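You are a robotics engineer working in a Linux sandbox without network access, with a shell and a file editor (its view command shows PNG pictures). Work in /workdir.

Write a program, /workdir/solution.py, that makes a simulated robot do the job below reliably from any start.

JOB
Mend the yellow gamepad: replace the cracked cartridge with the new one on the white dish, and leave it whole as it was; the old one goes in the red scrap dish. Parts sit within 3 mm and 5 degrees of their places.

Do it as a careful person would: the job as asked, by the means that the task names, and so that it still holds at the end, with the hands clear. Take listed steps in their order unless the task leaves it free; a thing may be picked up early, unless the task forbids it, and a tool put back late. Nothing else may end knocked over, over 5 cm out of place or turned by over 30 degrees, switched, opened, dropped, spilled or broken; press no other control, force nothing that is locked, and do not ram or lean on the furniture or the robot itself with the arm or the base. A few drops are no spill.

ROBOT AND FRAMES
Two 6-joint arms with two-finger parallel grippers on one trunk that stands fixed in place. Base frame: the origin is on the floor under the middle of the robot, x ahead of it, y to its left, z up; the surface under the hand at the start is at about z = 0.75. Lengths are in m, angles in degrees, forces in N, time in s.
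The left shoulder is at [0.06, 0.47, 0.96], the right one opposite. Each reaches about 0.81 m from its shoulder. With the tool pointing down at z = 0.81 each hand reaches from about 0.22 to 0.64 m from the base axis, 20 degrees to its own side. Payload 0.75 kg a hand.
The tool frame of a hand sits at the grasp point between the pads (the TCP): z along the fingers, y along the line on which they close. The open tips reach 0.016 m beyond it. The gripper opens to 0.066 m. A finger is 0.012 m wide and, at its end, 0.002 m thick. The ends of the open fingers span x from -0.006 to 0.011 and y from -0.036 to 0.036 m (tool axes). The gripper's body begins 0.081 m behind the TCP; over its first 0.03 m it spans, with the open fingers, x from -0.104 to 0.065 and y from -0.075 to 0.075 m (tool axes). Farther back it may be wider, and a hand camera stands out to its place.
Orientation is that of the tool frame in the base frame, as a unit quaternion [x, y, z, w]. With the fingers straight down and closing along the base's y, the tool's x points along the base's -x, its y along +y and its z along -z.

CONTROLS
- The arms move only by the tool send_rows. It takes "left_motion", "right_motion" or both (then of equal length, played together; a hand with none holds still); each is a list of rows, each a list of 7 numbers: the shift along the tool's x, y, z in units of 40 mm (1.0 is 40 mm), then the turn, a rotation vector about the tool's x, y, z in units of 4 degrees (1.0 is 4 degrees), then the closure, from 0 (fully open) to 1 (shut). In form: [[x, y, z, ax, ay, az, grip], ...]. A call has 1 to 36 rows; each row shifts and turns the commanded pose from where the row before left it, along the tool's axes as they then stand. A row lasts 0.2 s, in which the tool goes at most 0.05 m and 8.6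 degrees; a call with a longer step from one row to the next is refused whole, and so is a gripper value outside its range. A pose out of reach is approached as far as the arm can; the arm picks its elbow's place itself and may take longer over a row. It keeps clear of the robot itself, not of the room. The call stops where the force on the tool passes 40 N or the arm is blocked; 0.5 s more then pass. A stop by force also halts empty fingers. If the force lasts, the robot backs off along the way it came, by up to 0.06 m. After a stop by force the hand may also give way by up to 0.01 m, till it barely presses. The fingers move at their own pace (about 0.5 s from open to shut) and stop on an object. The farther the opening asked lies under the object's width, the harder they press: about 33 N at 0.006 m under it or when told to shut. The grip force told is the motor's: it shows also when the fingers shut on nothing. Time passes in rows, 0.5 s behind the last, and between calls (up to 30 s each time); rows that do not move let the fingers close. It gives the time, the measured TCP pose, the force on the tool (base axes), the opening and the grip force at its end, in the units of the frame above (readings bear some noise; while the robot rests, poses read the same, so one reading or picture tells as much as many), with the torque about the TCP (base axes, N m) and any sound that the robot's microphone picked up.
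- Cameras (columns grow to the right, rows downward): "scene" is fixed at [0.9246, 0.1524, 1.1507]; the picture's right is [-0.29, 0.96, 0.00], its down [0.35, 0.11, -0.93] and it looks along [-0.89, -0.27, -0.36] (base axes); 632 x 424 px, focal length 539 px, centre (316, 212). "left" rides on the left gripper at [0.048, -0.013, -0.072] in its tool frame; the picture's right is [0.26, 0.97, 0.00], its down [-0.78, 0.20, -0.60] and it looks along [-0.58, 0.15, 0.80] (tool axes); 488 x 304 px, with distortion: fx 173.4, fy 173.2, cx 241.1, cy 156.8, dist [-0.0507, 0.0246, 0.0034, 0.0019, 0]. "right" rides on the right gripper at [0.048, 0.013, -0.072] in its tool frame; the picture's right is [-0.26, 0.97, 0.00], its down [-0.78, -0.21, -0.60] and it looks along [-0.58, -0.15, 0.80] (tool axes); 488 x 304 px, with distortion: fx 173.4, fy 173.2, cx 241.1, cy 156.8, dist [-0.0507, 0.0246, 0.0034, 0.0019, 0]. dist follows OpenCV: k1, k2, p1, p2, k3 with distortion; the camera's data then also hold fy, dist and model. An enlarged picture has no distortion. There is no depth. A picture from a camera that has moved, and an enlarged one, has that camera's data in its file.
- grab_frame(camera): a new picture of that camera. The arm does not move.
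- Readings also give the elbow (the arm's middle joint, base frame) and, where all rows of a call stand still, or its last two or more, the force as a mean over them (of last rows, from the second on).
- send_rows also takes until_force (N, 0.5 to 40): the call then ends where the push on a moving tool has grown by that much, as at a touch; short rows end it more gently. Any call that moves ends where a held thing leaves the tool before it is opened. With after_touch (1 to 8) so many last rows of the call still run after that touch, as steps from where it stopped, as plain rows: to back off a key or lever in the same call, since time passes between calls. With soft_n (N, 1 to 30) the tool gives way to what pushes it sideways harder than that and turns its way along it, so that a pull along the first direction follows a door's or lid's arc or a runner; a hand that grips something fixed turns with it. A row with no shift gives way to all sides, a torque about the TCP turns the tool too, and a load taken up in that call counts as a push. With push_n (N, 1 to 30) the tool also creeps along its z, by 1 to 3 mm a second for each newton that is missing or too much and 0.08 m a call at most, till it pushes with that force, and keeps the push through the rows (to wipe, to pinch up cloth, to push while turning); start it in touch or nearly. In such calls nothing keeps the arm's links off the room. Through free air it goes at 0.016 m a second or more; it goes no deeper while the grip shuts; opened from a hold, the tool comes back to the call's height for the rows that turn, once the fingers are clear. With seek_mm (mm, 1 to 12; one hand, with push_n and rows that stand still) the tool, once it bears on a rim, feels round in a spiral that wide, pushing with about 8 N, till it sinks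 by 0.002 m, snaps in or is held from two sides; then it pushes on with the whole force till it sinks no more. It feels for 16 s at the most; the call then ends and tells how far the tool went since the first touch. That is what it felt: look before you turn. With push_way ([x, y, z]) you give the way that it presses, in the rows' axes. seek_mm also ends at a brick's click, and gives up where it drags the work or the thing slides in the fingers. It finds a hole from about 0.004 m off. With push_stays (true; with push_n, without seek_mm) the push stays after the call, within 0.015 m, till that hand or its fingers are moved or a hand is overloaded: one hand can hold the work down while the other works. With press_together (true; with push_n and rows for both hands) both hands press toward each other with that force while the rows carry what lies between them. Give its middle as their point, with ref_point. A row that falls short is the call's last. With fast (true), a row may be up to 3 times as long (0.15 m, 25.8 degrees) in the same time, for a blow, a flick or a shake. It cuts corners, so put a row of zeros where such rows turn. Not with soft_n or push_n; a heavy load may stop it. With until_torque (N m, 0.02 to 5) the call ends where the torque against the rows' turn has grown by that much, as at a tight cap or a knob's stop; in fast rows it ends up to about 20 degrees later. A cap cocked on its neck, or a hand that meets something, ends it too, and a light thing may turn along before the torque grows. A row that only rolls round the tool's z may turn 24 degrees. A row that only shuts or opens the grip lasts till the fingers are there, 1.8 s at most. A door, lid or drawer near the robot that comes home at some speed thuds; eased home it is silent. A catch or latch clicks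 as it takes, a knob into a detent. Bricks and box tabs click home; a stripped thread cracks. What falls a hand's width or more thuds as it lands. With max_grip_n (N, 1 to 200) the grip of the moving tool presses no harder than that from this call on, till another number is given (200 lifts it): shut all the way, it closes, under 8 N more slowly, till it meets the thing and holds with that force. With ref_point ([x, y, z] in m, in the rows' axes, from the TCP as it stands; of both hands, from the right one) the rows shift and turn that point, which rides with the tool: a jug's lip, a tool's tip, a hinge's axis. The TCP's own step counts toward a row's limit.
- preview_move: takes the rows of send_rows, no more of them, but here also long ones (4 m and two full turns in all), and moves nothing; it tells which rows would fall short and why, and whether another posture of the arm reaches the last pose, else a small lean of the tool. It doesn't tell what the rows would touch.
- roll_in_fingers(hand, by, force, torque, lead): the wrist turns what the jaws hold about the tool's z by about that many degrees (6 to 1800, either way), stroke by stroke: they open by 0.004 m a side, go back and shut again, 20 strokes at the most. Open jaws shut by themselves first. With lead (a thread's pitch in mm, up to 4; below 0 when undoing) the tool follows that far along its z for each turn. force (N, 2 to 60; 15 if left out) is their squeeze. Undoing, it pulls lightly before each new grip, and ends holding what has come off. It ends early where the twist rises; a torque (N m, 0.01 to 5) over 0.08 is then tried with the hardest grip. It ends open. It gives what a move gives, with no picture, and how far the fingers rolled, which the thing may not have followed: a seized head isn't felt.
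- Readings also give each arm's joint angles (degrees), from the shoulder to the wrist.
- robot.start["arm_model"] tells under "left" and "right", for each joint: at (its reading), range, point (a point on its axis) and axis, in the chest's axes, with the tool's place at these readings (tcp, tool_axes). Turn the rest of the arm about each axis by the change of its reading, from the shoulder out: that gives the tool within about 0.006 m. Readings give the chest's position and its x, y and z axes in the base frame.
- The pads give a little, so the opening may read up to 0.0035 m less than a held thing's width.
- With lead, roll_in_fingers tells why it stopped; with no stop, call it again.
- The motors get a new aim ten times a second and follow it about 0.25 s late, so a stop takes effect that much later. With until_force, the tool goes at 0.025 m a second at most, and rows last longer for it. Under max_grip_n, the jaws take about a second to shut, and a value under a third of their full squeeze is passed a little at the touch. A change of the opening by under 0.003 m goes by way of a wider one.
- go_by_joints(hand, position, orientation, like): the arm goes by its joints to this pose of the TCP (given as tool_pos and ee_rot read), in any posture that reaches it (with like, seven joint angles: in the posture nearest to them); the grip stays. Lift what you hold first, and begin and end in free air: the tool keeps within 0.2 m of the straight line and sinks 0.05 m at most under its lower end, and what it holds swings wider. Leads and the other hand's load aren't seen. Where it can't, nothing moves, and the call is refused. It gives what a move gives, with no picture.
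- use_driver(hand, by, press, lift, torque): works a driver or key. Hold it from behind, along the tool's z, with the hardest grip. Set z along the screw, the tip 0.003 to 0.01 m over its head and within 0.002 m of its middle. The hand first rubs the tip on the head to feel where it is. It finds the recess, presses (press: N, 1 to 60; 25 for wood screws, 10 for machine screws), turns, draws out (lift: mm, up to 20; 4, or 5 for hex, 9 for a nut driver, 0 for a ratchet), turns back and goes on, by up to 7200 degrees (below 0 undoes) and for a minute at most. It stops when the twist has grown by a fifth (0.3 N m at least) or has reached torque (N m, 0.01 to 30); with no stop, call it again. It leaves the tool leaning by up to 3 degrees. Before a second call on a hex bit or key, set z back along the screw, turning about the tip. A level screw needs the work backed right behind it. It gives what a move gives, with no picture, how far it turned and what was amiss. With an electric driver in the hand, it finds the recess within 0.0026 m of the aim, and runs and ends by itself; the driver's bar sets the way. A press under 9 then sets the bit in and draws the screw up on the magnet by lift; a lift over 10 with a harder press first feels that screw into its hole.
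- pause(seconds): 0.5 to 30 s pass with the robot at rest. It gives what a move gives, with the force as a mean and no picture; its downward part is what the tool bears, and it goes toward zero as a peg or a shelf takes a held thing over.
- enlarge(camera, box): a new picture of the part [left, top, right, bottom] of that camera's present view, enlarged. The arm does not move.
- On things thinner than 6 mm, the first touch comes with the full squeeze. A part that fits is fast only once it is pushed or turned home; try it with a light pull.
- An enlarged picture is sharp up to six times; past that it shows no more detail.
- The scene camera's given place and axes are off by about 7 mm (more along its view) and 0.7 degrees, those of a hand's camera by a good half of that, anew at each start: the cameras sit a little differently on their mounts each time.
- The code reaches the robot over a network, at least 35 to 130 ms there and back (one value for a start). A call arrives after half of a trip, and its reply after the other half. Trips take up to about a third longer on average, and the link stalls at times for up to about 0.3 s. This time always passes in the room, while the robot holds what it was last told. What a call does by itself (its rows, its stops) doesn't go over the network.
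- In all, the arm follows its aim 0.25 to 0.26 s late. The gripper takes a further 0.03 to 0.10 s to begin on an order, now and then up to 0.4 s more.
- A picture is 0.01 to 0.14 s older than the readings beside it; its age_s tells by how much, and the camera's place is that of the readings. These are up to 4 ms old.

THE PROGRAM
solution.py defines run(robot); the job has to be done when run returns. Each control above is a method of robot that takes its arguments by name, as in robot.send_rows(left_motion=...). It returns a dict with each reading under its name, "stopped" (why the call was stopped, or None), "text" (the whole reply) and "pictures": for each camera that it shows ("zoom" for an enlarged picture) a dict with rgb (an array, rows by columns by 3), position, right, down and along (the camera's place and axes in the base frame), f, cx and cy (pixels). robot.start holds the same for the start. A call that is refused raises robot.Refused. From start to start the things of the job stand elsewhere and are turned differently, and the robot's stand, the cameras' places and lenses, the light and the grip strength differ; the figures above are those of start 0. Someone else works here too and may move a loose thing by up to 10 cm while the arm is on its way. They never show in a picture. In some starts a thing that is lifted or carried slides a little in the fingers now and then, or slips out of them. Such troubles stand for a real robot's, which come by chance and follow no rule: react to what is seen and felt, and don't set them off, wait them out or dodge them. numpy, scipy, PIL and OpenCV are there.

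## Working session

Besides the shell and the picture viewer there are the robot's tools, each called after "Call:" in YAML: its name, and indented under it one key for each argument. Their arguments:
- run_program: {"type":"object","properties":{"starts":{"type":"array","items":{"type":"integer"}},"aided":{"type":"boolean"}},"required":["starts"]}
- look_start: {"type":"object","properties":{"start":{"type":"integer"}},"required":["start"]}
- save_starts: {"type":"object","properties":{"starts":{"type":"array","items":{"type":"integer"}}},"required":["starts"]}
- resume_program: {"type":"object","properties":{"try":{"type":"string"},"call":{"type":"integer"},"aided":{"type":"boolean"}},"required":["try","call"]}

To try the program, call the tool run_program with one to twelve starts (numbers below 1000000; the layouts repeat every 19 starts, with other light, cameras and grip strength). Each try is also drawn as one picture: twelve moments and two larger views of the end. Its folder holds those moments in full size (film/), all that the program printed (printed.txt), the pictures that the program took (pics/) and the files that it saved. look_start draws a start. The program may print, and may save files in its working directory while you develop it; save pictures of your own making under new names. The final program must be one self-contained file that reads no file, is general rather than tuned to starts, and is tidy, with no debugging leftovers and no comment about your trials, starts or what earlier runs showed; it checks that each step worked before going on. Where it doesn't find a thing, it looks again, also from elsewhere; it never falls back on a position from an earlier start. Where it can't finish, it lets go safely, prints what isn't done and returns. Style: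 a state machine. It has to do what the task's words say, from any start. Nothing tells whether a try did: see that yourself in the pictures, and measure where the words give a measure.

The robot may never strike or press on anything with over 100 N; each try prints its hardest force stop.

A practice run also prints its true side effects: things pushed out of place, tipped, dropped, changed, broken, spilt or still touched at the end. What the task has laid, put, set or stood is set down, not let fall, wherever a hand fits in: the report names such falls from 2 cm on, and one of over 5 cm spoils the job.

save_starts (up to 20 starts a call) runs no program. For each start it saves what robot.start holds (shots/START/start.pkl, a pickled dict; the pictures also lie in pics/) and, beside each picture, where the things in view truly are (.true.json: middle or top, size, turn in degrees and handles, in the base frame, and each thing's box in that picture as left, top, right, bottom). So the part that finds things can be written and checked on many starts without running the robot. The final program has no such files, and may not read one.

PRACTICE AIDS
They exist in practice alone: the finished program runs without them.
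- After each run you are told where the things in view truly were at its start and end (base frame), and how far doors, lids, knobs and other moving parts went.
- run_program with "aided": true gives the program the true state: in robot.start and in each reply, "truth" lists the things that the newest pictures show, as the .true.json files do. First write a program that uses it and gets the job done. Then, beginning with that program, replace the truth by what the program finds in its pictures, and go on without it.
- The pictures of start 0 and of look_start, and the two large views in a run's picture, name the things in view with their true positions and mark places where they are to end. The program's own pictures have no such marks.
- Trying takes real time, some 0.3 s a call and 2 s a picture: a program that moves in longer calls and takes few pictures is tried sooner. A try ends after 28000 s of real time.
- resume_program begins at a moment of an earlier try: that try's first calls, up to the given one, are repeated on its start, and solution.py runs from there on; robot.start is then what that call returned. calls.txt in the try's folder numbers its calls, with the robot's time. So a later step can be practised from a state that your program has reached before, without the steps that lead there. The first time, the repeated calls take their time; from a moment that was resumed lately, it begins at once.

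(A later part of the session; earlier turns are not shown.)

Call:
run_program:
  starts: [123,125,127,128,130,131,116,119]

```text
start 123: the program ran to its end; ended at 436 s after 355 calls; force stops 0; side effects: none; picture: runs/037_start123/film.png
truly, at the start (base frame, m): yellow gamepad middle [0.391, -0.092, 0.765], turned -98.0 degrees; cartridge middle [0.371, 0.035, 0.764], turned -92.0 degrees; stick cover middle [0.397, -0.093, 0.781], turned -98.0 degrees; thumb grip middle [0.4, -0.071, 0.796], turned -98.0 degrees; thumb grip middle [0.394, -0.115, 0.796], turned -98.0 degrees; red scrap dish top [0.517, -0.004, 0.754], turned -149.0 degrees; white dish middle [0.498, -0.138, 0.754], turned -90.0 degrees; service card middle [0.569, -0.175, 0.79], turned -90.0 degrees; red scrap dish middle [0.517, -0.004, 0.758], turned -149.0 degrees; kitchen scale tare button middle [0.624, -0.085, 0.769], slid to -0.0 (shut 0.0, open 0.002); cordless soldering iron middle [0.628, -0.283, 0.762], turned -90.0 degrees
truly, at the end (base frame, m): yellow gamepad middle [0.396, -0.081, 0.765], turned -99.0 degrees; cartridge middle [0.398, -0.104, 0.783], turned -99.0 degrees; stick cover middle [0.401, -0.082, 0.781], turned -99.0 degrees; thumb grip middle [0.405, -0.06, 0.796], turned -100.0 degrees; thumb grip middle [0.398, -0.104, 0.796], turned -97.0 degrees; cracked cartridge middle [0.519, -0.002, 0.768], turned -119.0 degrees; red scrap dish top [0.517, -0.004, 0.754], turned -149.0 degrees; service card middle [0.569, -0.175, 0.79], turned -90.0 degrees; white dish middle [0.498, -0.138, 0.754], turned -90.0 degrees; cordless soldering iron middle [0.628, -0.283, 0.762], turned -90.0 degrees; soldering tray middle [0.665, -0.29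, 0.757], turned -90.0 degrees; kitchen scale tare button middle [0.624, -0.085, 0.769], slid to -0.0 (shut 0.0, open 0.002); green circuit board middle [0.692, -0.34, 0.756], turned -90.0 degrees; red scrap dish middle [0.517, -0.004, 0.758], turned -149.0 degrees
truly, parts that move: kitchen scale tare button slides from 0 (shut) to 2 (open) mm: -0 at the start, -0 to -0 on the way, -0 at the end
t 436.0 cpu 29 fits 136

start 125: the program ran to its end; ended at 469 s after 361 calls; force stops 0; side effects: none; picture: runs/037_start125/film.png
truly, at the start (base frame, m): yellow gamepad middle [0.379, 0.038, 0.765], turned -82.0 degrees; cartridge middle [0.537, -0.012, 0.764], turned -177.0 degrees; stick cover middle [0.385, 0.039, 0.781], turned -82.0 degrees; thumb grip middle [0.382, 0.061, 0.796], turned -82.0 degrees; thumb grip middle [0.388, 0.017, 0.796], turned -82.0 degrees; red scrap dish top [0.515, 0.072, 0.754], turned -90.0 degrees; white dish middle [0.498, -0.088, 0.754], turned -90.0 degrees; service card middle [0.569, -0.125, 0.79], turned -90.0 degrees; red scrap dish middle [0.515, 0.072, 0.758], turned -90.0 degrees; kitchen scale tare button middle [0.624, -0.035, 0.769], slid to -0.0 (shut 0.0, open 0.002); cordless soldering iron middle [0.628, -0.233, 0.762], turned -90.0 degrees; soldering tray middle [0.665, -0.24, 0.757], turned -90.0 degrees
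truly, at the end (base frame, m): yellow gamepad middle [0.385, 0.041, 0.765], turned -84.0 degrees; cartridge middle [0.394, 0.02, 0.783], turned -174.0 degrees; stick cover middle [0.391, 0.042, 0.781], turned -83.0 degrees; thumb grip middle [0.388, 0.063, 0.796], turned -83.0 degrees; thumb grip middle [0.393, 0.02, 0.796], turned -83.0 degrees; cracked cartridge middle [0.517, 0.07, 0.768], turned -75.0 degrees; red scrap dish top [0.515, 0.072, 0.754], turned -90.0 degrees; service card middle [0.569, -0.125, 0.79], turned -90.0 degrees; white dish middle [0.498, -0.088, 0.754], turned -90.0 degrees; cordless soldering iron middle [0.628, -0.233, 0.762], turned -90.0 degrees; red scrap dish middle [0.515, 0.072, 0.758], turned -90.0 degrees; soldering tray middle [0.665, -0.24, 0.757], turned -90.0 degrees; green circuit board middle [0.692, -0.29, 0.756], turned -90.0 degrees
truly, parts that move: kitchen scale tare button slides from 0 (shut) to 2 (open) mm: -0 at the start, -0 to -0 on the way, -0 at the end; iron's power key slides from 0 (shut) to 2 (open) mm: -0 at the start, -0 to -0 on the way, -0 at the end
t 468.9 cpu 28 fits 130

start 127: the program ran to its end; ended at 400 s after 328 calls; force stops 0; side effects: none; picture: runs/037_start127/film.png
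truly, at the start (base frame, m): yellow gamepad middle [0.326, -0.07, 0.765], turned -87.0 degrees; cartridge middle [0.41, -0.101, 0.764], turned -95.0 degrees; stick cover middle [0.332, -0.07, 0.781], turned -87.0 degrees; thumb grip middle [0.331, -0.048, 0.796], turned -87.0 degrees; thumb grip middle [0.333, -0.092, 0.796], turned -87.0 degrees; red scrap dish top [0.465, -0.028, 0.754], turned -90.0 degrees; red scrap dish middle [0.465, -0.028, 0.758], turned -90.0 degrees; service card middle [0.519, -0.225, 0.79], turned -90.0 degrees; iron's power key middle [0.578, -0.334, 0.772], slid to -0.0 (shut 0.0, open 0.002); cordless soldering iron middle [0.578, -0.333, 0.762], turned -90.0 degrees; white dish middle [0.448, -0.188, 0.754], turned -90.0 degrees; soldering tray middle [0.615, -0.34, 0.757], turned -90.0 degrees; kitchen scale tare button middle [0.574, -0.135, 0.769], slid to -0.0 (shut 0.0, open 0.002); green circuit board middle [0.642, -0.39, 0.756], turned -90.0 degrees; solder reel middle [0.729, -0.278, 0.762], turned -130.0 degrees; kitchen scale middle [0.66, -0.08, 0.759], turned -90.0 degrees
truly, at the end (base frame, m): yellow gamepad middle [0.329, -0.06, 0.765], turned -87.0 degrees; cartridge middle [0.335, -0.082, 0.783], turned -87.0 degrees; stick cover middle [0.334, -0.06, 0.781], turned -87.0 degrees; thumb grip middle [0.333, -0.038, 0.796], turned -87.0 degrees; thumb grip middle [0.335, -0.082, 0.796], turned -87.0 degrees; cracked cartridge middle [0.467, -0.025, 0.768], turned -105.0 degrees; red scrap dish top [0.465, -0.028, 0.754], turned -90.0 degrees; service card middle [0.519, -0.225, 0.79], turned -90.0 degrees; white dish middle [0.448, -0.188, 0.754], turned -90.0 degrees; iron's power key middle [0.578, -0.334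, 0.772], slid to -0.0 (shut 0.0, open 0.002); cordless soldering iron middle [0.578, -0.333, 0.762], turned -90.0 degrees; kitchen scale tare button middle [0.574, -0.135, 0.769], slid to -0.0 (shut 0.0, open 0.002); soldering tray middle [0.615, -0.34, 0.757], turned -90.0 degrees; green circuit board middle [0.642, -0.39, 0.756], turned -90.0 degrees; red scrap dish middle [0.465, -0.028, 0.758], turned -90.0 degrees
truly, parts that move: iron's power key slides from 0 (shut) to 2 (open) mm: -0 at the start, -0 to -0 on the way, -0 at the end; kitchen scale tare button slides from 0 (shut) to 2 (open) mm: -0 at the start, -0 to -0 on the way, -0 at the end
t 400.3 cpu 26 fits 126

start 128: the program ran to its end; ended at 459 s after 383 calls; force stops 0; side effects: none; picture: runs/037_start128/film.png
truly, at the start (base frame, m): yellow gamepad middle [0.393, -0.034, 0.765], turned -89.0 degrees; cartridge middle [0.43, -0.213, 0.764], turned 143.0 degrees; stick cover middle [0.399, -0.034, 0.781], turned -89.0 degrees; thumb grip middle [0.398, -0.012, 0.796], turned -89.0 degrees; thumb grip middle [0.4, -0.056, 0.796], turned -89.0 degrees; red scrap dish top [0.515, 0.022, 0.754], turned -90.0 degrees; red scrap dish middle [0.515, 0.022, 0.758], turned -90.0 degrees; white dish middle [0.498, -0.138, 0.754], turned -90.0 degrees; service card middle [0.569, -0.175, 0.79], turned -90.0 degrees; kitchen scale tare button middle [0.624, -0.085, 0.769], slid to -0.0 (shut 0.0, open 0.002); cordless soldering iron middle [0.628, -0.283, 0.762], turned -90.0 degrees; iron's power key middle [0.628, -0.284, 0.772], slid to -0.0 (shut 0.0, open 0.002); kitchen scale middle [0.71, -0.03, 0.759], turned -90.0 degrees
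truly, at the end (base frame, m): yellow gamepad middle [0.392, -0.033, 0.765], turned -88.0 degrees; cartridge middle [0.398, -0.011, 0.783], turned -88.0 degrees; stick cover middle [0.398, -0.033, 0.781], turned -89.0 degrees; thumb grip middle [0.397, -0.011, 0.796], turned -91.0 degrees; thumb grip middle [0.399, -0.055, 0.796], turned -88.0 degrees; cracked cartridge middle [0.516, 0.02, 0.768], turned -75.0 degrees; red scrap dish top [0.515, 0.022, 0.754], turned -90.0 degrees; service card middle [0.569, -0.175, 0.79], turned -90.0 degrees; white dish middle [0.498, -0.138, 0.754], turned -90.0 degrees; iron's power key middle [0.628, -0.284, 0.772], slid to -0.0 (shut 0.0, open 0.002); cordless soldering iron middle [0.628, -0.283, 0.762], turned -90.0 degrees; soldering tray middle [0.665, -0.29, 0.757], turned -90.0 degrees; red scrap dish middle [0.515, 0.022, 0.758], turned -90.0 degrees; kitchen scale tare button middle [0.624, -0.085, 0.769], slid to -0.0 (shut 0.0, open 0.002)
truly, parts that move: kitchen scale tare button slides from 0 (shut) to 2 (open) mm: -0 at the start, -0 to -0 on the way, -0 at the end; iron's power key slides from 0 (shut) to 2 (open) mm: -0 at the start, -0 to -0 on the way, -0 at the end
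Trouble in TAKE: the thumb grip is not in sight
t 458.5 cpu 30 fits 137

start 130: the program ran to its end; ended at 405 s after 341 calls; force stops 0; side effects: none; picture: runs/037_start130/film.png
truly, at the start (base frame, m): yellow gamepad middle [0.319, -0.144, 0.765], turned -95.0 degrees; cartridge middle [0.469, -0.059, 0.764], turned -163.0 degrees; stick cover middle [0.325, -0.145, 0.781], turned -95.0 degrees; thumb grip middle [0.327, -0.123, 0.796], turned -95.0 degrees; thumb grip middle [0.323, -0.167, 0.796], turned -95.0 degrees; red scrap dish top [0.356, 0.028, 0.754], turned -105.0 degrees; red scrap dish middle [0.356, 0.028, 0.758], turned -105.0 degrees; white dish middle [0.448, -0.138, 0.754], turned -90.0 degrees; iron's power key middle [0.578, -0.284, 0.772], slid to -0.0 (shut 0.0, open 0.002); kitchen scale tare button middle [0.574, -0.085, 0.769], slid to -0.0 (shut 0.0, open 0.002); service card middle [0.519, -0.175, 0.79], turned -90.0 degrees; cordless soldering iron middle [0.578, -0.283, 0.762], turned -90.0 degrees; soldering tray middle [0.615, -0.29, 0.757], turned -90.0 degrees; green circuit board middle [0.642, -0.34, 0.756], turned -90.0 degrees; kitchen scale middle [0.66, -0.03, 0.759], turned -90.0 degrees
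truly, at the end (base frame, m): yellow gamepad middle [0.32, -0.141, 0.765], turned -94.0 degrees; cartridge middle [0.324, -0.163, 0.783], turned 176.0 degrees; stick cover middle [0.326, -0.141, 0.781], turned -94.0 degrees; thumb grip middle [0.327, -0.119, 0.796], turned -94.0 degrees; thumb grip middle [0.324, -0.163, 0.796], turned -94.0 degrees; cracked cartridge middle [0.356, 0.033, 0.768], turned -90.0 degrees; red scrap dish top [0.356, 0.028, 0.754], turned -105.0 degrees; service card middle [0.519, -0.175, 0.79], turned -90.0 degrees; white dish middle [0.448, -0.138, 0.754], turned -90.0 degrees; cordless soldering iron middle [0.578, -0.283, 0.762], turned -90.0 degrees; soldering tray middle [0.615, -0.29, 0.757], turned -90.0 degrees; kitchen scale tare button middle [0.574, -0.085, 0.769], slid to -0.0 (shut 0.0, open 0.002); red scrap dish middle [0.356, 0.028, 0.758], turned -105.0 degrees
truly, parts that move: iron's power key slides from 0 (shut) to 2 (open) mm: -0 at the start, -0 to -0 on the way, -0 at the end; kitchen scale tare button slides from 0 (shut) to 2 (open) mm: -0 at the start, -0 to -0 on the way, -0 at the end; curing drawer slides from 0 (shut) to 92 (open) mm: 0 at the start, 0 to 0 on the way, 0 at the end
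t 405.4 cpu 27 fits 133

start 131: the program ran to its end; ended at 463 s after 384 calls; force stops 0; side effects: none; picture: runs/037_start131/film.png
truly, at the start (base frame, m): yellow gamepad middle [0.335, -0.058, 0.765], turned -95.0 degrees; cartridge middle [0.331, -0.179, 0.764], turned 116.0 degrees; stick cover middle [0.34, -0.059, 0.781], turned -95.0 degrees; thumb grip middle [0.342, -0.037, 0.796], turned -95.0 degrees; thumb grip middle [0.338, -0.081, 0.796], turned -95.0 degrees; red scrap dish top [0.453, -0.053, 0.754], turned -153.0 degrees; red scrap dish middle [0.453, -0.053, 0.758], turned -153.0 degrees; white dish middle [0.448, -0.188, 0.754], turned -90.0 degrees; kitchen scale tare button middle [0.574, -0.135, 0.769], slid to -0.0 (shut 0.0, open 0.002); service card middle [0.519, -0.225, 0.79], turned -90.0 degrees; kitchen scale middle [0.66, -0.08, 0.759], turned -90.0 degrees; cordless soldering iron middle [0.578, -0.333, 0.762], turned -90.0 degrees
truly, at the end (base frame, m): yellow gamepad middle [0.336, -0.06, 0.765], turned -96.0 degrees; cartridge middle [0.339, -0.083, 0.783], turned 84.0 degrees; stick cover middle [0.341, -0.061, 0.781], turned -96.0 degrees; thumb grip middle [0.344, -0.039, 0.796], turned -96.0 degrees; thumb grip middle [0.339, -0.082, 0.796], turned -95.0 degrees; cracked cartridge middle [0.454, -0.052, 0.768], turned -93.0 degrees; red scrap dish top [0.453, -0.053, 0.754], turned -153.0 degrees; service card middle [0.519, -0.225, 0.79], turned -90.0 degrees; white dish middle [0.448, -0.188, 0.754], turned -90.0 degrees; cordless soldering iron middle [0.578, -0.333, 0.762], turned -90.0 degrees; soldering tray middle [0.615, -0.34, 0.757], turned -90.0 degrees; kitchen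 scale tare button middle [0.574, -0.135, 0.769], slid to -0.0 (shut 0.0, open 0.002); red scrap dish middle [0.453, -0.053, 0.758], turned -153.0 degrees; green circuit board middle [0.642, -0.39, 0.756], turned -90.0 degrees
truly, parts that move: kitchen scale tare button slides from 0 (shut) to 2 (open) mm: -0 at the start, -0 to -0 on the way, -0 at the end
t 463.2 cpu 31 fits 144

start 116: the program ran to its end; ended at 435 s after 343 calls; force stops 0; side effects: none; picture: runs/037_start116/film.png
truly, at the start (base frame, m): yellow gamepad middle [0.275, 0.025, 0.765], turned -99.0 degrees; cartridge middle [0.328, -0.105, 0.764], turned -32.0 degrees; stick cover middle [0.28, 0.024, 0.781], turned -99.0 degrees; thumb grip middle [0.284, 0.046, 0.796], turned -99.0 degrees; thumb grip middle [0.277, 0.003, 0.796], turned -99.0 degrees; red scrap dish top [0.404, 0.079, 0.754], turned -18.0 degrees; red scrap dish middle [0.404, 0.079, 0.758], turned -18.0 degrees; kitchen scale tare button middle [0.524, 0.015, 0.769], slid to -0.0 (shut 0.0, open 0.002); white dish middle [0.398, -0.038, 0.754], turned -90.0 degrees; service card middle [0.469, -0.075, 0.79], turned -90.0 degrees; kitchen scale middle [0.61, 0.07, 0.759], turned -90.0 degrees; iron's power key middle [0.528, -0.184, 0.772], slid to -0.0 (shut 0.0, open 0.002); cordless soldering iron middle [0.528, -0.183, 0.762], turned -90.0 degrees
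truly, at the end (base frame, m): yellow gamepad middle [0.281, 0.03, 0.765], turned -99.0 degrees; cartridge middle [0.283, 0.007, 0.783], turned -9.0 degrees; stick cover middle [0.287, 0.03, 0.781], turned -98.0 degrees; thumb grip middle [0.29, 0.051, 0.796], turned -99.0 degrees; thumb grip middle [0.283, 0.008, 0.796], turned -99.0 degrees; cracked cartridge middle [0.405, 0.077, 0.768], turned -93.0 degrees; red scrap dish top [0.404, 0.079, 0.754], turned -19.0 degrees; iron's power key middle [0.528, -0.184, 0.772], slid to -0.0 (shut 0.0, open 0.002); cordless soldering iron middle [0.528, -0.183, 0.762], turned -90.0 degrees; green circuit board middle [0.592, -0.24, 0.756], turned -90.0 degrees; soldering tray middle [0.565, -0.19, 0.757], turned -90.0 degrees; service card middle [0.469, -0.075, 0.79], turned -90.0 degrees; red scrap dish middle [0.404, 0.079, 0.758], turned -19.0 degrees; white dish middle [0.398, -0.038, 0.754], turned -90.0 degrees; kitchen scale tare button middle [0.524, 0.015, 0.769], slid to -0.0 (shut 0.0, open 0.002); thumb stick middle [0.587, -0.589, 0.783], turned to -0.0 degrees (shut 0.0, open 20.0)
truly, parts that move: kitchen scale tare button slides from 0 (shut) to 2 (open) mm: -0 at the start, -0 to -0 on the way, -0 at the end; iron's power key slides from 0 (shut) to 2 (open) mm: -0 at the start, -0 to -0 on the way, -0 at the end; thumb stick turns from 0 (shut) to 20 (open) degrees: -0 at the start, -0 to -0 on the way, -0 at the end
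t 435.3 cpu 27 fits 123

start 119: the program ran to its end; ended at 428 s after 363 calls; force stops 0; side effects: none; picture: runs/037_start119/film.png
truly, at the start (base frame, m): yellow gamepad middle [0.336, 0.045, 0.765], turned -103.0 degrees; cartridge middle [0.484, -0.013, 0.764], turned 128.0 degrees; stick cover middle [0.342, 0.044, 0.781], turned -103.0 degrees; thumb grip middle [0.347, 0.066, 0.796], turned -103.0 degrees; thumb grip middle [0.337, 0.023, 0.796], turned -103.0 degrees; red scrap dish top [0.465, 0.072, 0.754], turned -90.0 degrees; red scrap dish middle [0.465, 0.072, 0.758], turned -90.0 degrees; white dish middle [0.448, -0.088, 0.754], turned -90.0 degrees; service card middle [0.519, -0.125, 0.79], turned -90.0 degrees; kitchen scale tare button middle [0.574, -0.035, 0.769], slid to -0.0 (shut 0.0, open 0.002); cordless soldering iron middle [0.578, -0.233, 0.762], turned -90.0 degrees; kitchen scale middle [0.66, 0.02, 0.759], turned -90.0 degrees; soldering tray middle [0.615, -0.24, 0.757], turned -90.0 degrees
truly, at the end (base frame, m): yellow gamepad middle [0.341, 0.045, 0.765], turned -103.0 degrees; cartridge middle [0.342, 0.023, 0.783], turned 167.0 degrees; stick cover middle [0.347, 0.044, 0.781], turned -103.0 degrees; thumb grip middle [0.352, 0.065, 0.796], turned -104.0 degrees; thumb grip middle [0.342, 0.022, 0.796], turned -102.0 degrees; cracked cartridge middle [0.466, 0.07, 0.768], turned -105.0 degrees; red scrap dish top [0.465, 0.072, 0.754], turned -90.0 degrees; iron's power key middle [0.578, -0.234, 0.772], slid to -0.0 (shut 0.0, open 0.002); service card middle [0.519, -0.125, 0.79], turned -90.0 degrees; cordless soldering iron middle [0.578, -0.233, 0.762], turned -90.0 degrees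; white dish middle [0.448, -0.088, 0.754], turned -90.0 degrees; soldering tray middle [0.615, -0.24, 0.757], turned -90.0 degrees; red scrap dish middle [0.465, 0.072, 0.758], turned -90.0 degrees; green circuit board middle [0.642, -0.29, 0.756], turned -90.0 degrees; kitchen scale tare button middle [0.574, -0.035, 0.769], slid to -0.0 (shut 0.0, open 0.002)
truly, parts that move: kitchen scale tare button slides from 0 (shut) to 2 (open) mm: -0 at the start, -0 to -0 on the way, -0 at the end; iron's power key slides from 0 (shut) to 2 (open) mm: -0 at the start, -0 to -0 on the way, -0 at the end; curing drawer slides from 0 (shut) to 92 (open) mm: 0 at the start, 0 to 0 on the way, 0 at the end
t 427.8 cpu 28 fits 135
```

```bash
cd /workdir; ls; wc -l src/*.py; cat mk.sh lib.sh; ls runs | tail -30
```

```text
__pycache__
base0.py
dev.py
devfit.py
ed.py
kin.py
lg.sh
lib.sh
mk.sh
old
pics
pulls.py
runs
shots
solution.py
src
st.sh
start0
t1.py
t10.py
t11.py
t12.py
t2.py
t3.py
t4.py
t5.py
t6.py
t7.py
t8.py
t9.py
tile.py
tmp
vc.py
vf.py
vrel.py
vw.py
vz.py
  122 src/a_geom.py
  228 src/b_arm.py
  235 src/c_fit.py
  165 src/d_shapes.py
  173 src/e_hand.py
   48 src/f_plan.py
  572 src/g_job.py
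   69 src/x_dev.py
 1612 total
#!/bin/bash
# usage: mk.sh part1 part2 ... -> solution.py
cat "$@" > solution.py
python -m py_compile solution.py && wc -l solution.py
#!/bin/bash
./mk.sh src/a_geom.py src/b_arm.py src/c_fit.py src/d_shapes.py src/e_hand.py src/f_plan.py src/g_job.py src/x_dev.py "$@"
032_start3
033_start0
033_start1
033_start12
033_start15
033_start4
033_start8
034_start15
034_start4
035_start0
035_start1
035_start8
036_start102
036_start104
036_start105
036_start106
036_start107
036_start108
036_start109
036_start111
036_start112
036_start113
037_start116
037_start119
037_start123
037_start125
037_start127
037_start128
037_start130
037_start131
```

```bash
cd /workdir; cat src/g_job.py
```

```text
# ---------------------------------------------------------------- the job

class State(Enum):
    SURVEY = auto()
    CHOOSE = auto()
    TAKE = auto()
    LAY = auto()
    SEAT = auto()
    DIAGNOSE = auto()
    INSPECT = auto()
    RECOVER = auto()
    GIVE_UP = auto()
    DONE = auto()


# Places of the left hand as (x, y, z, heading, lean); the right hand's are their mirror images.
REST = (0.38, 0.30, 1.04, -90, 45)
VIEWPOINTS = [REST, (0.40, 0.11, 1.05, -90, 40), (0.32, 0.13, 1.06, 180, -9), (0.46, 0.40, 1.0, -90, 35),
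              (0.27, 0.22, 1.02, 180, 0), (0.30, 0.20, 1.0, -90, 30)]
BETWEEN_HANDS = np.array([0.36, 0.0, TABLE_Z])
FAR, NEAR = 24 * MM, 6 * MM        # how far from its supposed place a thing is looked for
HOLD_DOWN = 18.0
MOST_TROUBLES, MOST_STEPS = 14, 150


class Mender:
    """The state machine: each state is a method that returns the next state."""

    def __init__(self, robot):
        self.robot, self.heard = robot, []
        self.hands = [Hand(robot, side, self.heard) for side in ("left", "right")]
        self.chart = Chart()
        self.pad, self.dish, self.cover = new_pad(), new_dish(), new_cover().seated(0, PAD_TOP)
        self.grips = [new_grip().seated(x, GRIP_FOOT) for x in (STICK, -STICK)]
        self.old, self.new = new_cartridge("cracked cartridge", "brown"), new_cartridge("new cartridge", "teal")
        self.old.place = Place.PAD
        self.parts = [*self.grips, self.cover, self.old, self.new]
        self.hand = self.part = self.grasp = self.target = self.bound_for = self.helper = None
        self.troubles, self.unload = 0, False

    def run(self):
        states = {State.SURVEY: self.survey, State.CHOOSE: self.choose, State.TAKE: self.take, State.LAY: self.lay,
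                  State.SEAT: self.seat, State.DIAGNOSE: self.diagnose, State.INSPECT: self.inspect,
                  State.RECOVER: self.recover}
        state = State.SURVEY
        for _ in range(MOST_STEPS):
            if state not in states:
                break
            try:
                state = states[state]()
            except Moved:
                state = State.CHOOSE
            except (Trouble, self.robot.Refused) as trouble:
                print("Trouble in %s: %s" % (state.name, trouble))
                self.troubles += 1
                state = State.RECOVER if self.troubles < MOST_TROUBLES else State.GIVE_UP
        if state is not State.DONE:
            self.give_up()

    # ------------------------------------------------------------ what is known

    def steps_left(self):
        """Parts with the places that they still have to go to, in order."""
        if self.old.place is Place.DISH and self.new.place is Place.PAD:
            steps = [(part, Place.PAD) for part in (self.cover, *self.grips)]
        else:
            steps = [(part, Place.TABLE) for part in (*self.grips, self.cover)]
            steps += [(self.old, Place.DISH), (self.new, Place.PAD)]
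        return [(part, place) for part, place in steps if part.place is not place]

    def pose_of(self, part):
        return self.pad.pose @ part.seat if part.place is Place.PAD else part.pose

    def loose_things(self, *but):
        things = [self.pad, self.dish, *(part for part in self.parts if part.place is Place.TABLE)]
        return [thing for thing in things if thing.pose is not None and thing not in but]

    def tops(self, *but):
        self.pad.height = (SHAFT_TOP + 7 * any(grip.place is Place.PAD for grip in self.grips)) * MM
        return self.chart.tops(self.loose_things(*but))

    def dress_pad(self):
        """Gives the gamepad the shape that it has with the parts now on it."""
        solids = shell_solids()
        if self.cover.place is Place.PAD:
            solids += moved(cover_solids(0), 0, PAD_TOP)
        else:
            for x in (STICK, -STICK):
                changed = self.old.seat is not None and self.old.seat[0, 3] * x > 0
                inside = [part.colour for part in (self.old, self.new) if part.place is Place.PAD] if changed else ["teal"]
                shape = cartridge_solids(inside[0], PAD_TOP - SOCKET_FLOOR) if inside else socket_solids()
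                solids += moved(shape, x, SOCKET_FLOOR)
        for grip in self.grips:
            if grip.place is Place.PAD:
                solids += moved(grip.solids, grip.seat[0, 3] / MM, GRIP_FOOT)
        self.pad.solids = solids

    def now_at(self, part, place):
        part.place = place
        self.dress_pad()

    def other(self, hand):
        return self.hands[hand is self.hands[0]]

    def is_fast(self, before):
        """Whether the part in work is snapped in, by the last sound that it made."""
        for sound in reversed(self.heard):
            if "snap" in sound or "pop" in sound:
                return "snap" in sound
        return before

    # ------------------------------------------------------------ seeing

    def fit_thing(self, hand, thing, view, guess, reach):
        """The fit of a thing that stands about at a pose, or None if it doesn't show there."""
        rough = reach > NEAR
        if thing is self.pad:
            spread = [0.02] * 3 + [0.07] * 3 if rough else [0.01] * 3 + [0.03] * 3
        else:
            spread = [0.02, 0.02, 0.005, 1e-4, 1e-4, 0.3 if thing.period else 1e-4]
        behind = [(self.dish.solids, self.dish.pose)] if thing.place is Place.DISH else []
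        other = self.other(hand)
        ahead = (other.bodies() if size_of((other.pose - guess)[:3, 3]) < 0.1 else []) + hand.bodies()
        fit = fitted([(view, hand.camera, thing.solids, behind, ahead)], guess, spread, reach, thing.middle)
        return fit if fit.share > 0.55 and fit.count > 20 else None

    def search(self, hand, thing, view):
        """Looks for a thing in a wide picture, then closely at the likeliest places; its pose, or None."""
        allowed = self.chart.places[..., 0] < 0.7
        if thing.pose is not None:
            allowed &= size_of(self.chart.places - thing.pose[:2, 3]) < 0.2
        for known in self.loose_things(thing):
            if thing not in (self.pad, self.dish):
                allowed &= cv2.dilate(self.chart.footprint(known), self.chart.disc(10 * MM)) == 0
        for guess in self.chart.likely_poses(view, hand.camera, hand.bodies(), thing, allowed):
            if thing.pose is not None:
                turn = wrapped(yaw_of(guess) - yaw_of(thing.pose), thing.period) if thing.period else 0
                guess = flat_pose(*guess[:3, 3], yaw_of(thing.pose) + turn)
            close = hand.close_up(apply(guess, thing.middle), thing.span + 2 * FAR)
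            turns = {2 * np.pi: [0, -12, 12], 0: [0]}.get(thing.period, [0, -15, 15, -30, 30, 45])
            best = None
            for turn in turns:
                fit = self.fit_thing(hand, thing, close, guess @ flat_pose(0, 0, 0, turn * DEG), FAR)
                if fit and (best is None or fit.share > best.share):
                    best = fit
                if best and best.share > 0.8:
                    break
            if best:
                return best.pose
        return None

    def draw_chart(self, shots, correction):
        """Charts the table, and shifts all that is known so that it agrees best with the fingertips' readings."""
        self.chart = Chart()
        for view, camera, ahead in shots:
            self.chart.add(view, correction @ camera, [(solids, correction @ t) for solids, t in ahead])
        for thing in self.loose_things():
            thing.pose = correction @ thing.pose
        for hand in self.hands:
            hand.anchor(np.eye(4), correction)
            hand.stale = False
        self.chart.complete(self.loose_things())

    def look(self, hand, thing, reach):
        """Measures where a thing stands, and corrects the hand's readings by it; searches if it has gone."""
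        view = hand.close_up(apply(thing.pose, thing.middle), thing.span + 2 * reach)
        fit = self.fit_thing(hand, thing, view, thing.pose, reach)
        if fit is None and reach < FAR:
            fit = self.fit_thing(hand, thing, view, thing.pose, FAR)
        finder, seen = hand, fit and fit.pose
        for eye in (hand, self.other(hand)):
            if seen is None:
                finder, seen = eye, self.search(eye, thing, eye.picture())
        if seen is None:
            raise Trouble("the %s is not in sight" % thing.name)
        level = finder.levelled(seen, thing.pose)
        change = gap_between(thing.pose, level)
        stayed = size_of(change[:3]) < reach and size_of(change[3:]) < 12 * DEG
        if thing is not self.pad:
            thing.pose = level
        elif stayed or finder.stale:
            finder.stale = False
        else:
            thing.pose, self.other(finder).stale = level, True
        finder.anchor(seen, thing.pose)
        if not stayed or finder is not hand:
            raise Moved()
        return view

    def look_at_held(self, hand):
        """Measures how a part lies in the fingers."""
        part = hand.part
        if abs(hand.gap - part.gap) > 3 * MM:
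            raise Trouble("the %s is not well in the fingers" % part.name)
        view = hand.close_up(apply(hand.pose @ hand.hold, part.middle), part.span)
        behind = [(thing.solids, inverse(hand.pose) @ thing.pose) for thing in (self.dish, self.pad)]
        shot = view, hand.mount, part.solids, behind, [(finger_solids(hand.gap), np.eye(4))]
        guess = pose(apply(hand.hold, part.middle), hand.first_hold[:3, :3]) @ pose(-part.middle)
        for reach in (4 * MM, 12 * MM):
            fit = fitted([shot], guess, [0.004, 0.0003, 0.004, 0.005, 0.06, 0.005], reach, part.middle)
            if fit.share > 0.5 and fit.count > 25:
                hand.hold = fit.pose
                return
        raise Trouble("the %s does not show in the fingers" % part.name)

    def sits_well(self, hand, part):
        """Whether a close look shows a part in its seat."""
        seat = self.pad.pose @ part.seat
        view = hand.close_up(apply(seat, part.middle), part.span)
        under = shell_solids() + (moved(cover_solids(0), 0, PAD_TOP) if part in self.grips else [])
        solids = part.solids if part.snaps else cartridge_solids(part.colour, PAD_TOP - SOCKET_FLOOR)
        ahead = [(grip.solids, self.pose_of(grip)) for grip in self.grips if part is self.cover and grip.place is Place.PAD]
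        shot = view, hand.camera, solids, [(under, self.pad.pose)], ahead + hand.bodies()
        fit = fitted([shot], seat, [0.001, 0.001, 0.004, 0.03, 0.03, 0.02], 3 * MM, part.middle)
        off = gap_between(seat @ pose(part.middle), fit.pose @ pose(part.middle))
        return fit.share > 0.45 and size_of(off[:2]) < 2 * MM and off[2] < 3 * MM and size_of(off[3:]) < 4 * DEG

    # ------------------------------------------------------------ moving

    def travel(self, hand, goal):
        """Goes to a pose, rising as much as it takes to pass over everything."""
        if not hand.aligned:
            hand.align()
        poses = hand.route(goal)
        points = np.einsum("nij,pj->npi", poses[:, :3, :3], hand.points()) + poses[:, None, :3, 3]
        need = (self.chart.at(self.tops(), points) - points[..., 2]).max(1) + (12 if hand.part else 20) * MM
        apart = np.abs(np.subtract.outer(*[np.arange(len(poses))] * 2))
        poses[:, 2, 3] += np.maximum(need - 8 * MM * np.maximum(apart - 2, 0), 0).max(1)
        hand.follow([*poses, goal], 0.12 if hand.part else 0.22)

    def go_to(self, hand, place):
        x, y, z, heading, lean = place
        mirror = 1 if hand.side == "left" else -1
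        goal = pose((x, y * mirror, z), tool_axes(heading * mirror * DEG, lean * DEG))
        if np.abs(gap_between(hand.pose, goal) / np.repeat([0.03, 0.15], 3)).max() > 1:
            if hand.pose[2, 3] < TABLE_Z + 0.1:
                hand.move(raised(hand.pose, 0.04), 0.12)
            self.travel(hand, goal)

    def withdraw(self, hand):
        self.go_to(hand, REST)
        if hand.closure > 0:
            hand.open_to(FULL_GAP)

    def let_go(self, hand, part):
        """Opens round a part and rises clear of it."""
        hand.relax()
        hand.open_to(part.width + 12 * MM)
        hand.part = None
        hand.move(raised(hand.pose, 0.04), 0.05, free=False)

    def hold_pad_down(self):
        """The other hand presses its closed fingers on the gamepad, beside the cover and clear of the buttons."""
        hand, press = self.other(self.hand), self.helper
        hand.open_to(0)
        self.travel(hand, raised(self.pad.pose @ press, 0.05))
        self.look(hand, self.pad, FAR)
        hand.move(raised(self.pad.pose @ press, 0.02))
        self.look(hand, self.pad, NEAR)
        hand.touch_down(self.pad.pose @ press)
        hand.press(HOLD_DOWN)

    def hover_over_pad(self):
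        """Brings a hand to where it has a good close view of the gamepad."""
        tops, options = self.tops(self.pad), []
        for hand in self.hands:
            for turn in np.arange(0, 360, 30) * DEG:
                for lean in LEANS:
                    goal = self.pad.pose @ pose(UP * 0.085, tool_axes(turn, lean))
                    cost = strain(hand, goal, hand_points(FULL_GAP), self.chart, tops) + (hand is not self.hand)
                    options.append((cost + abs(lean - 25 * DEG) * 4 + abs(np.sin(turn)), (hand, goal), [(hand, goal)]))
        choice = cheapest(options)
        if choice is None:
            raise Trouble("the gamepad is out of reach")
        self.hand, goal = choice
        self.withdraw(self.other(self.hand))
        self.travel(self.hand, goal)
        self.hand.open_to(FULL_GAP)
        self.look(self.hand, self.pad, FAR)
        return self.look(self.hand, self.pad, NEAR)

    # ------------------------------------------------------------ planning

    def targets(self, part, start, place):
        """The poses that a part may be given at a place, and what speaks against each."""
        if place is Place.TABLE:
            things = self.loose_things()
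            if part in self.grips and self.cover.place is Place.PAD:
                choice = self.plan(self.cover, Place.TABLE)
                if choice:
                    self.cover.pose = choice[2]
                    things.append(self.cover)
            near = BETWEEN_HANDS if part.place is Place.TABLE else self.pad.pose[:3, 3]
            return parking_poses(part, yaw_of(start), near, self.chart, self.chart.room(things))
        if place is Place.DISH:
            poses = [self.dish.pose @ flat_pose(0, 0, DISH_FLOOR * MM, turn) for turn in np.arange(0, 360, 15) * DEG]
        else:
            turns = turns_of(part) if part.period else [0]
            poses = [self.pad.pose @ part.seat @ flat_pose(0, 0, 0, turn) for turn in turns]
        costs = np.abs(wrapped(yaw_of(np.array(poses)) - yaw_of(start))) / (90 * DEG)
        if part is self.cover:
            costs = np.array([0.0, 12.0])
        return np.array(poses), costs

    def helper_options(self, hand, turn):
        """Where the other hand may hold the gamepad down while this one works at such a turn: (cost, pose) or None."""
        helper, tops, side = self.other(hand), self.tops(self.pad), np.sign(np.cos(turn))
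        options = []
        for swing in np.radians([0, 15, -15, 30, -30, 45, -45]):
            for lean in np.radians([40, 32]):
                press = pose((side * 0.048, -0.009, PAD_TOP * MM + 5 * MM * np.sin(lean)),
                             tool_axes(turn + np.pi + swing, lean))
                goal = self.pad.pose @ press
                cost = strain(helper, goal, hand_points(0), self.chart, tops) + (swing / 0.5) ** 2 + (lean < 35 * DEG)
                options.append((cost, (cost, press), [(helper, goal)]))
        return cheapest(options)

    def plan(self, part, place):
        """The easiest hand, grasp, target and helper's place for moving a part, or None."""
        laden = part.place is Place.HAND
        start = self.hand.pose @ self.hand.hold if laden else self.pose_of(part)
        poses, costs = self.targets(part, start, place)
        if not len(poses):
            return None
        tops_here = self.tops(part, self.pad if part.place is Place.PAD else None)
        tops_there = self.tops(part, {Place.PAD: self.pad, Place.DISH: self.dish}.get(place))
        points = hand_points(part.width + 12 * MM)
        picks = [(0, self.hand, inverse(self.hand.hold), None)] if laden else []
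        held_down = part.place is Place.PAD and part.snaps
        for hand in [] if laden else self.hands:
            for turn in (0, np.pi) if held_down else turns_of(part):
                extra, helper = (self.helper_options(hand, turn) or (np.inf, None)) if held_down else (0, None)
                close = helper is not None and abs(helper[0, 3] - part.seat[0, 3]) < 0.04
                extra += 3 * (held_down and not close)
                for lean in LEANS[int(close):3] if held_down else LEANS:
                    grasp = part.grasp(turn, lean)
                    cost = strain(hand, start @ grasp, points, self.chart, tops_here) + extra
                    cost += ((lean - LEANS[0]) / (15 * DEG)) ** 2 + np.random.rand() * min(self.troubles, 4)
                    if part.place is Place.PAD:
                        cost += abs(np.sin(turn))
                    picks.append((cost, hand, grasp, helper))
        options, spare = [], 0.02 * (place is Place.TABLE)
        for cost, hand, grasp, helper in picks:
            if cost < np.inf:
                totals = cost + costs + strain(hand, poses @ grasp, points, self.chart, tops_there, spare)
                for k in np.argsort(totals)[:4]:
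                    stops = [(hand, poses[k] @ grasp)] + ([] if laden else [(hand, start @ grasp)])
                    options.append((totals[k], (hand, grasp, poses[k], helper), stops))
        return cheapest(options)

    # ------------------------------------------------------------ states

    def survey(self):
        """Looks over the table with both hands, till both have seen the gamepad and all loose things are found."""
        self.dress_pad()
        missing = [self.dish, *(part for part in self.parts if part.place is Place.TABLE)]
        shots, tips, eyes = [], [], set()
        for hand in self.hands:
            self.withdraw(hand)
            hand.forget()
        for viewpoint in VIEWPOINTS:
            for hand in self.hands:
                self.go_to(hand, viewpoint)
                if hand.calibration < 0.7:
                    hand.calibrate()
            for hand in [hand for hand in self.hands if hand.calibration > 0.45]:
                view = hand.picture()
                seen = self.search(hand, self.pad, view)
                if seen is not None:
                    if not eyes:
                        self.pad.pose = hand.levelled(seen, ON_TABLE)
                    hand.anchor(seen, self.pad.pose)
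                    shots.append((view, hand.camera, hand.bodies()))
                    tips.append((hand.pose[:3, 3], hand.reading[:3, 3]))
                    eyes.add(hand)
                for thing in list(missing) if hand in eyes else []:
                    seen = self.search(hand, thing, view)
                    if seen is not None:
                        thing.pose = hand.levelled(seen, ON_TABLE)
                        missing.remove(thing)
            if len(eyes) == 2 and len(shots) > 2 and not missing:
                self.draw_chart(shots, flat_match(*zip(*tips)))
                return State.CHOOSE
        raise Trouble("the %s is nowhere to be seen" % (missing[0] if eyes and missing else self.pad).name)

    def choose(self):
        """Picks the next step and plans it."""
        steps = self.steps_left()
        if not steps:
            return State.INSPECT
        self.part, self.bound_for = steps[0]
        held = self.hand and self.hand.part
        if held and (self.unload or held is not self.part):
            self.part, self.bound_for = held, Place.TABLE
        elif self.part is self.old and self.old.seat is None:
            return State.DIAGNOSE
        choice = self.plan(self.part, self.bound_for)
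        if choice is None and self.bound_for is not Place.TABLE:
            self.bound_for, self.troubles = Place.TABLE, self.troubles + 1
            choice = self.plan(self.part, self.bound_for)
        if choice is None:
            raise Trouble("no hand can move the %s" % self.part.name)
        self.hand, self.grasp, self.target, self.helper = choice
        self.withdraw(self.other(self.hand))
        if not held:
            return State.TAKE
        return State.SEAT if self.bound_for is Place.PAD else State.LAY

    def take(self):
        """Grasps a part and lifts it clear."""
        hand, part = self.hand, self.part
        on_pad = part.place is Place.PAD
        carrier = self.pad if on_pad else part

        def aim(height):
            return raised(self.pose_of(part) @ self.grasp, height)

        self.travel(hand, aim(0.055))
        hand.open_to(part.width + 12 * MM)
        self.look(hand, carrier, FAR)
        if self.helper is not None:
            self.hold_pad_down()
        hand.move(aim(0.022))
        self.look(hand, carrier, 2 * NEAR)
        hand.settle(aim(0.018), 2 * MM)
        hand.move(aim(0), 0.04)
        self.look(hand, carrier, NEAR)
        hand.settle(aim(0), 0.9 * MM)
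        self.heard.clear()
        hand.open_to(0)
        if abs(hand.gap - part.gap) > 2.5 * MM:
            raise Trouble("the fingers have missed the %s" % part.name)
        start = hand.pose
        if on_pad and part.snaps:
            self.pull(part, start)
        hand.part, hand.hold, hand.first_hold = part, inverse(self.grasp), inverse(self.grasp)
        self.now_at(part, Place.HAND)
        hand.move(raised(start, (part.clearance() if on_pad else 4 * MM) + 8 * MM), 0.03, free=False)
        self.look_at_held(hand)
        if on_pad:
            self.look(hand, self.pad, 2 * NEAR)
        return State.CHOOSE

    def pull(self, part, start):
        """Pulls a snapped part up, harder step by step, till the hand rises."""
        hand = self.hand
        for height in np.arange(3, 25, 3) * MM:
            hand.move(raised(start, height), 0.02, free=False)
            if hand.pose[2, 3] - start[2, 3] > (3 if not self.is_fast(True) else 8) * MM:
                return
        hand.move(start, 0.02, free=False)
        raise Trouble("the %s does not come off" % part.name)

    def lay(self):
        """Sets the held part down on the table or in the scrap dish."""
        hand, part = self.hand, self.part
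        self.travel(hand, raised(self.target @ inverse(hand.hold), 0.03))
        if self.bound_for is Place.DISH:
            inside = inverse(self.dish.pose) @ self.target
            self.look(hand, self.dish, FAR)
            self.target = self.dish.pose @ inside
            hand.settle(raised(self.target @ inverse(hand.hold), 0.025), 3 * MM)
        self.look_at_held(hand)
        hand.touch_down(self.target @ inverse(hand.hold))
        hand.anchor(hand.pose @ hand.hold, raised(hand.pose @ hand.hold, (self.target - hand.pose @ hand.hold)[2, 3]))
        part.pose = pose((hand.pose @ hand.hold)[:3, 3], self.target[:3, :3])
        self.now_at(part, self.bound_for)
        self.let_go(hand, part)
        self.look(hand, part, 2 * NEAR)
        unloaded, self.unload = self.unload, False
        return State.SURVEY if unloaded else State.CHOOSE

    def seat(self):
        """Lowers the held part into its seat and presses it home."""
        hand, part = self.hand, self.part
        seat = inverse(self.pad.pose) @ self.target

        def aim(height):
            return raised(self.pad.pose @ seat, height) @ inverse(hand.hold)

        def measure():
            """The part's offset from its seat."""
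            self.look(hand, self.pad, NEAR)
            self.look_at_held(hand)
            return gap_between(self.pad.pose @ seat, hand.pose @ hand.hold)[:3]

        self.travel(hand, aim(part.clearance() + 0.015))
        self.look(hand, self.pad, FAR)
        self.heard.clear()
        aside, pushes, depth = np.zeros(3), 0, 0.0
        for _ in range(36):
            off = measure()
            miss = size_of((off - aside)[:2])
            if (self.is_fast(False) and off[2] < 3 * MM) or (not part.snaps and off[2] < 1.5 * MM):
                break
            if off[2] < part.rim - 3.5 * MM and depth < 11 * MM:
                depth += 3 * MM
                hand.move(aim(-depth), 0.015, free=False)
            elif off[2] > part.clearance() + 2 * MM and miss > 2.5 * MM:
                hand.move(aim(part.clearance() + 5 * MM), 0.04)
            elif miss > 0.9 * MM or off[2] > part.rim + 4 * MM or depth:
                hand.move(shifted(aim(part.rim + 2 * MM), aside), 0.025, free=off[2] > part.rim + 0.5 * MM)
                depth = 0.0
            else:
                hand.move(shifted(aim(min(off[2], part.rim) - 6 * MM), aside), 0.015, free=False)
                aside[:2] = np.random.normal(0, 0.3 * MM * min(pushes, 4), 2)
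                pushes += 1
        else:
            raise Trouble("the %s does not go in" % part.name)
        self.now_at(part, Place.PAD)
        self.let_go(hand, part)
        self.look(hand, self.pad, 2 * NEAR)
        if not self.sits_well(hand, part):
            raise Trouble("the %s does not sit well" % part.name)
        return State.CHOOSE

    def diagnose(self):
        """Tells the cracked cartridge from the sound one by its scorched colour."""
        view = self.hover_over_pad()
        corners = np.array([(x, y, SOCKET_FLOOR + 14.3) for x in (-9, -8, 8, 9) for y in (-9, -8, 8, 9)])
        redness = {}
        for x in (STICK, -STICK):
            spots = view.pixels(apply(inverse(self.hand.camera) @ self.pad.pose, (corners + (x, 0, 0)) * MM))
            redness[x] = np.median(sampled(view.looks, spots[None])[..., 1])
        if abs(redness[STICK] - redness[-STICK]) < 0.1:
            raise Trouble("the two cartridges look alike")
        self.new.seat = self.old.seated(max(redness, key=redness.get), SOCKET_FLOOR).seat
        self.dress_pad()
        return State.CHOOSE

    def inspect(self):
        """Checks that the gamepad is whole, and takes the hands away."""
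        self.hover_over_pad()
        for part in (self.cover, *self.grips):
            if not self.sits_well(self.hand, part):
                raise Trouble("the %s does not sit well" % part.name)
        for hand in self.hands:
            self.withdraw(hand)
        return State.DONE

    def recover(self):
        """Frees the hands; a part that is still held is set down before the table is looked over again."""
        for hand in self.hands:
            part = hand.part
            if part and hand.gap < part.gap - 8 * MM:
                part.pose, hand.part = flat_pose(*hand.pose[:2, 3], TABLE_Z, yaw_of(hand.pose @ hand.hold)), None
                self.now_at(part, Place.TABLE)
            if hand.pose[2, 3] < TABLE_Z + 0.08:
                hand.relax()
                if not hand.part and hand.gap > 5 * MM:
                    hand.open_to(max(hand.gap, self.part.width + 12 * MM))
                hand.move(raised(hand.pose, 0.03), 0.04, free=False)
        self.unload = bool(self.hand and self.hand.part)
        return State.CHOOSE if self.unload else State.SURVEY

    def give_up(self):
        """Sets down what is held, takes the hands away and tells what is left to do."""
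        steps = self.steps_left()
        for action in (self.recover, lambda: self.unload and self.choose() and self.lay(),
                       *(lambda hand=hand: hand.part or self.withdraw(hand) for hand in self.hands)):
            try:
                action()
            except (Trouble, self.robot.Refused) as trouble:
                print("While giving up: %s" % trouble)
        left = ["%s to the %s" % (part.name, place.name.lower()) for part, place in steps] or ["the last check"]
        print("Not done: " + "; ".join(left) + ".")


def run(robot):
    Mender(robot).run()
```

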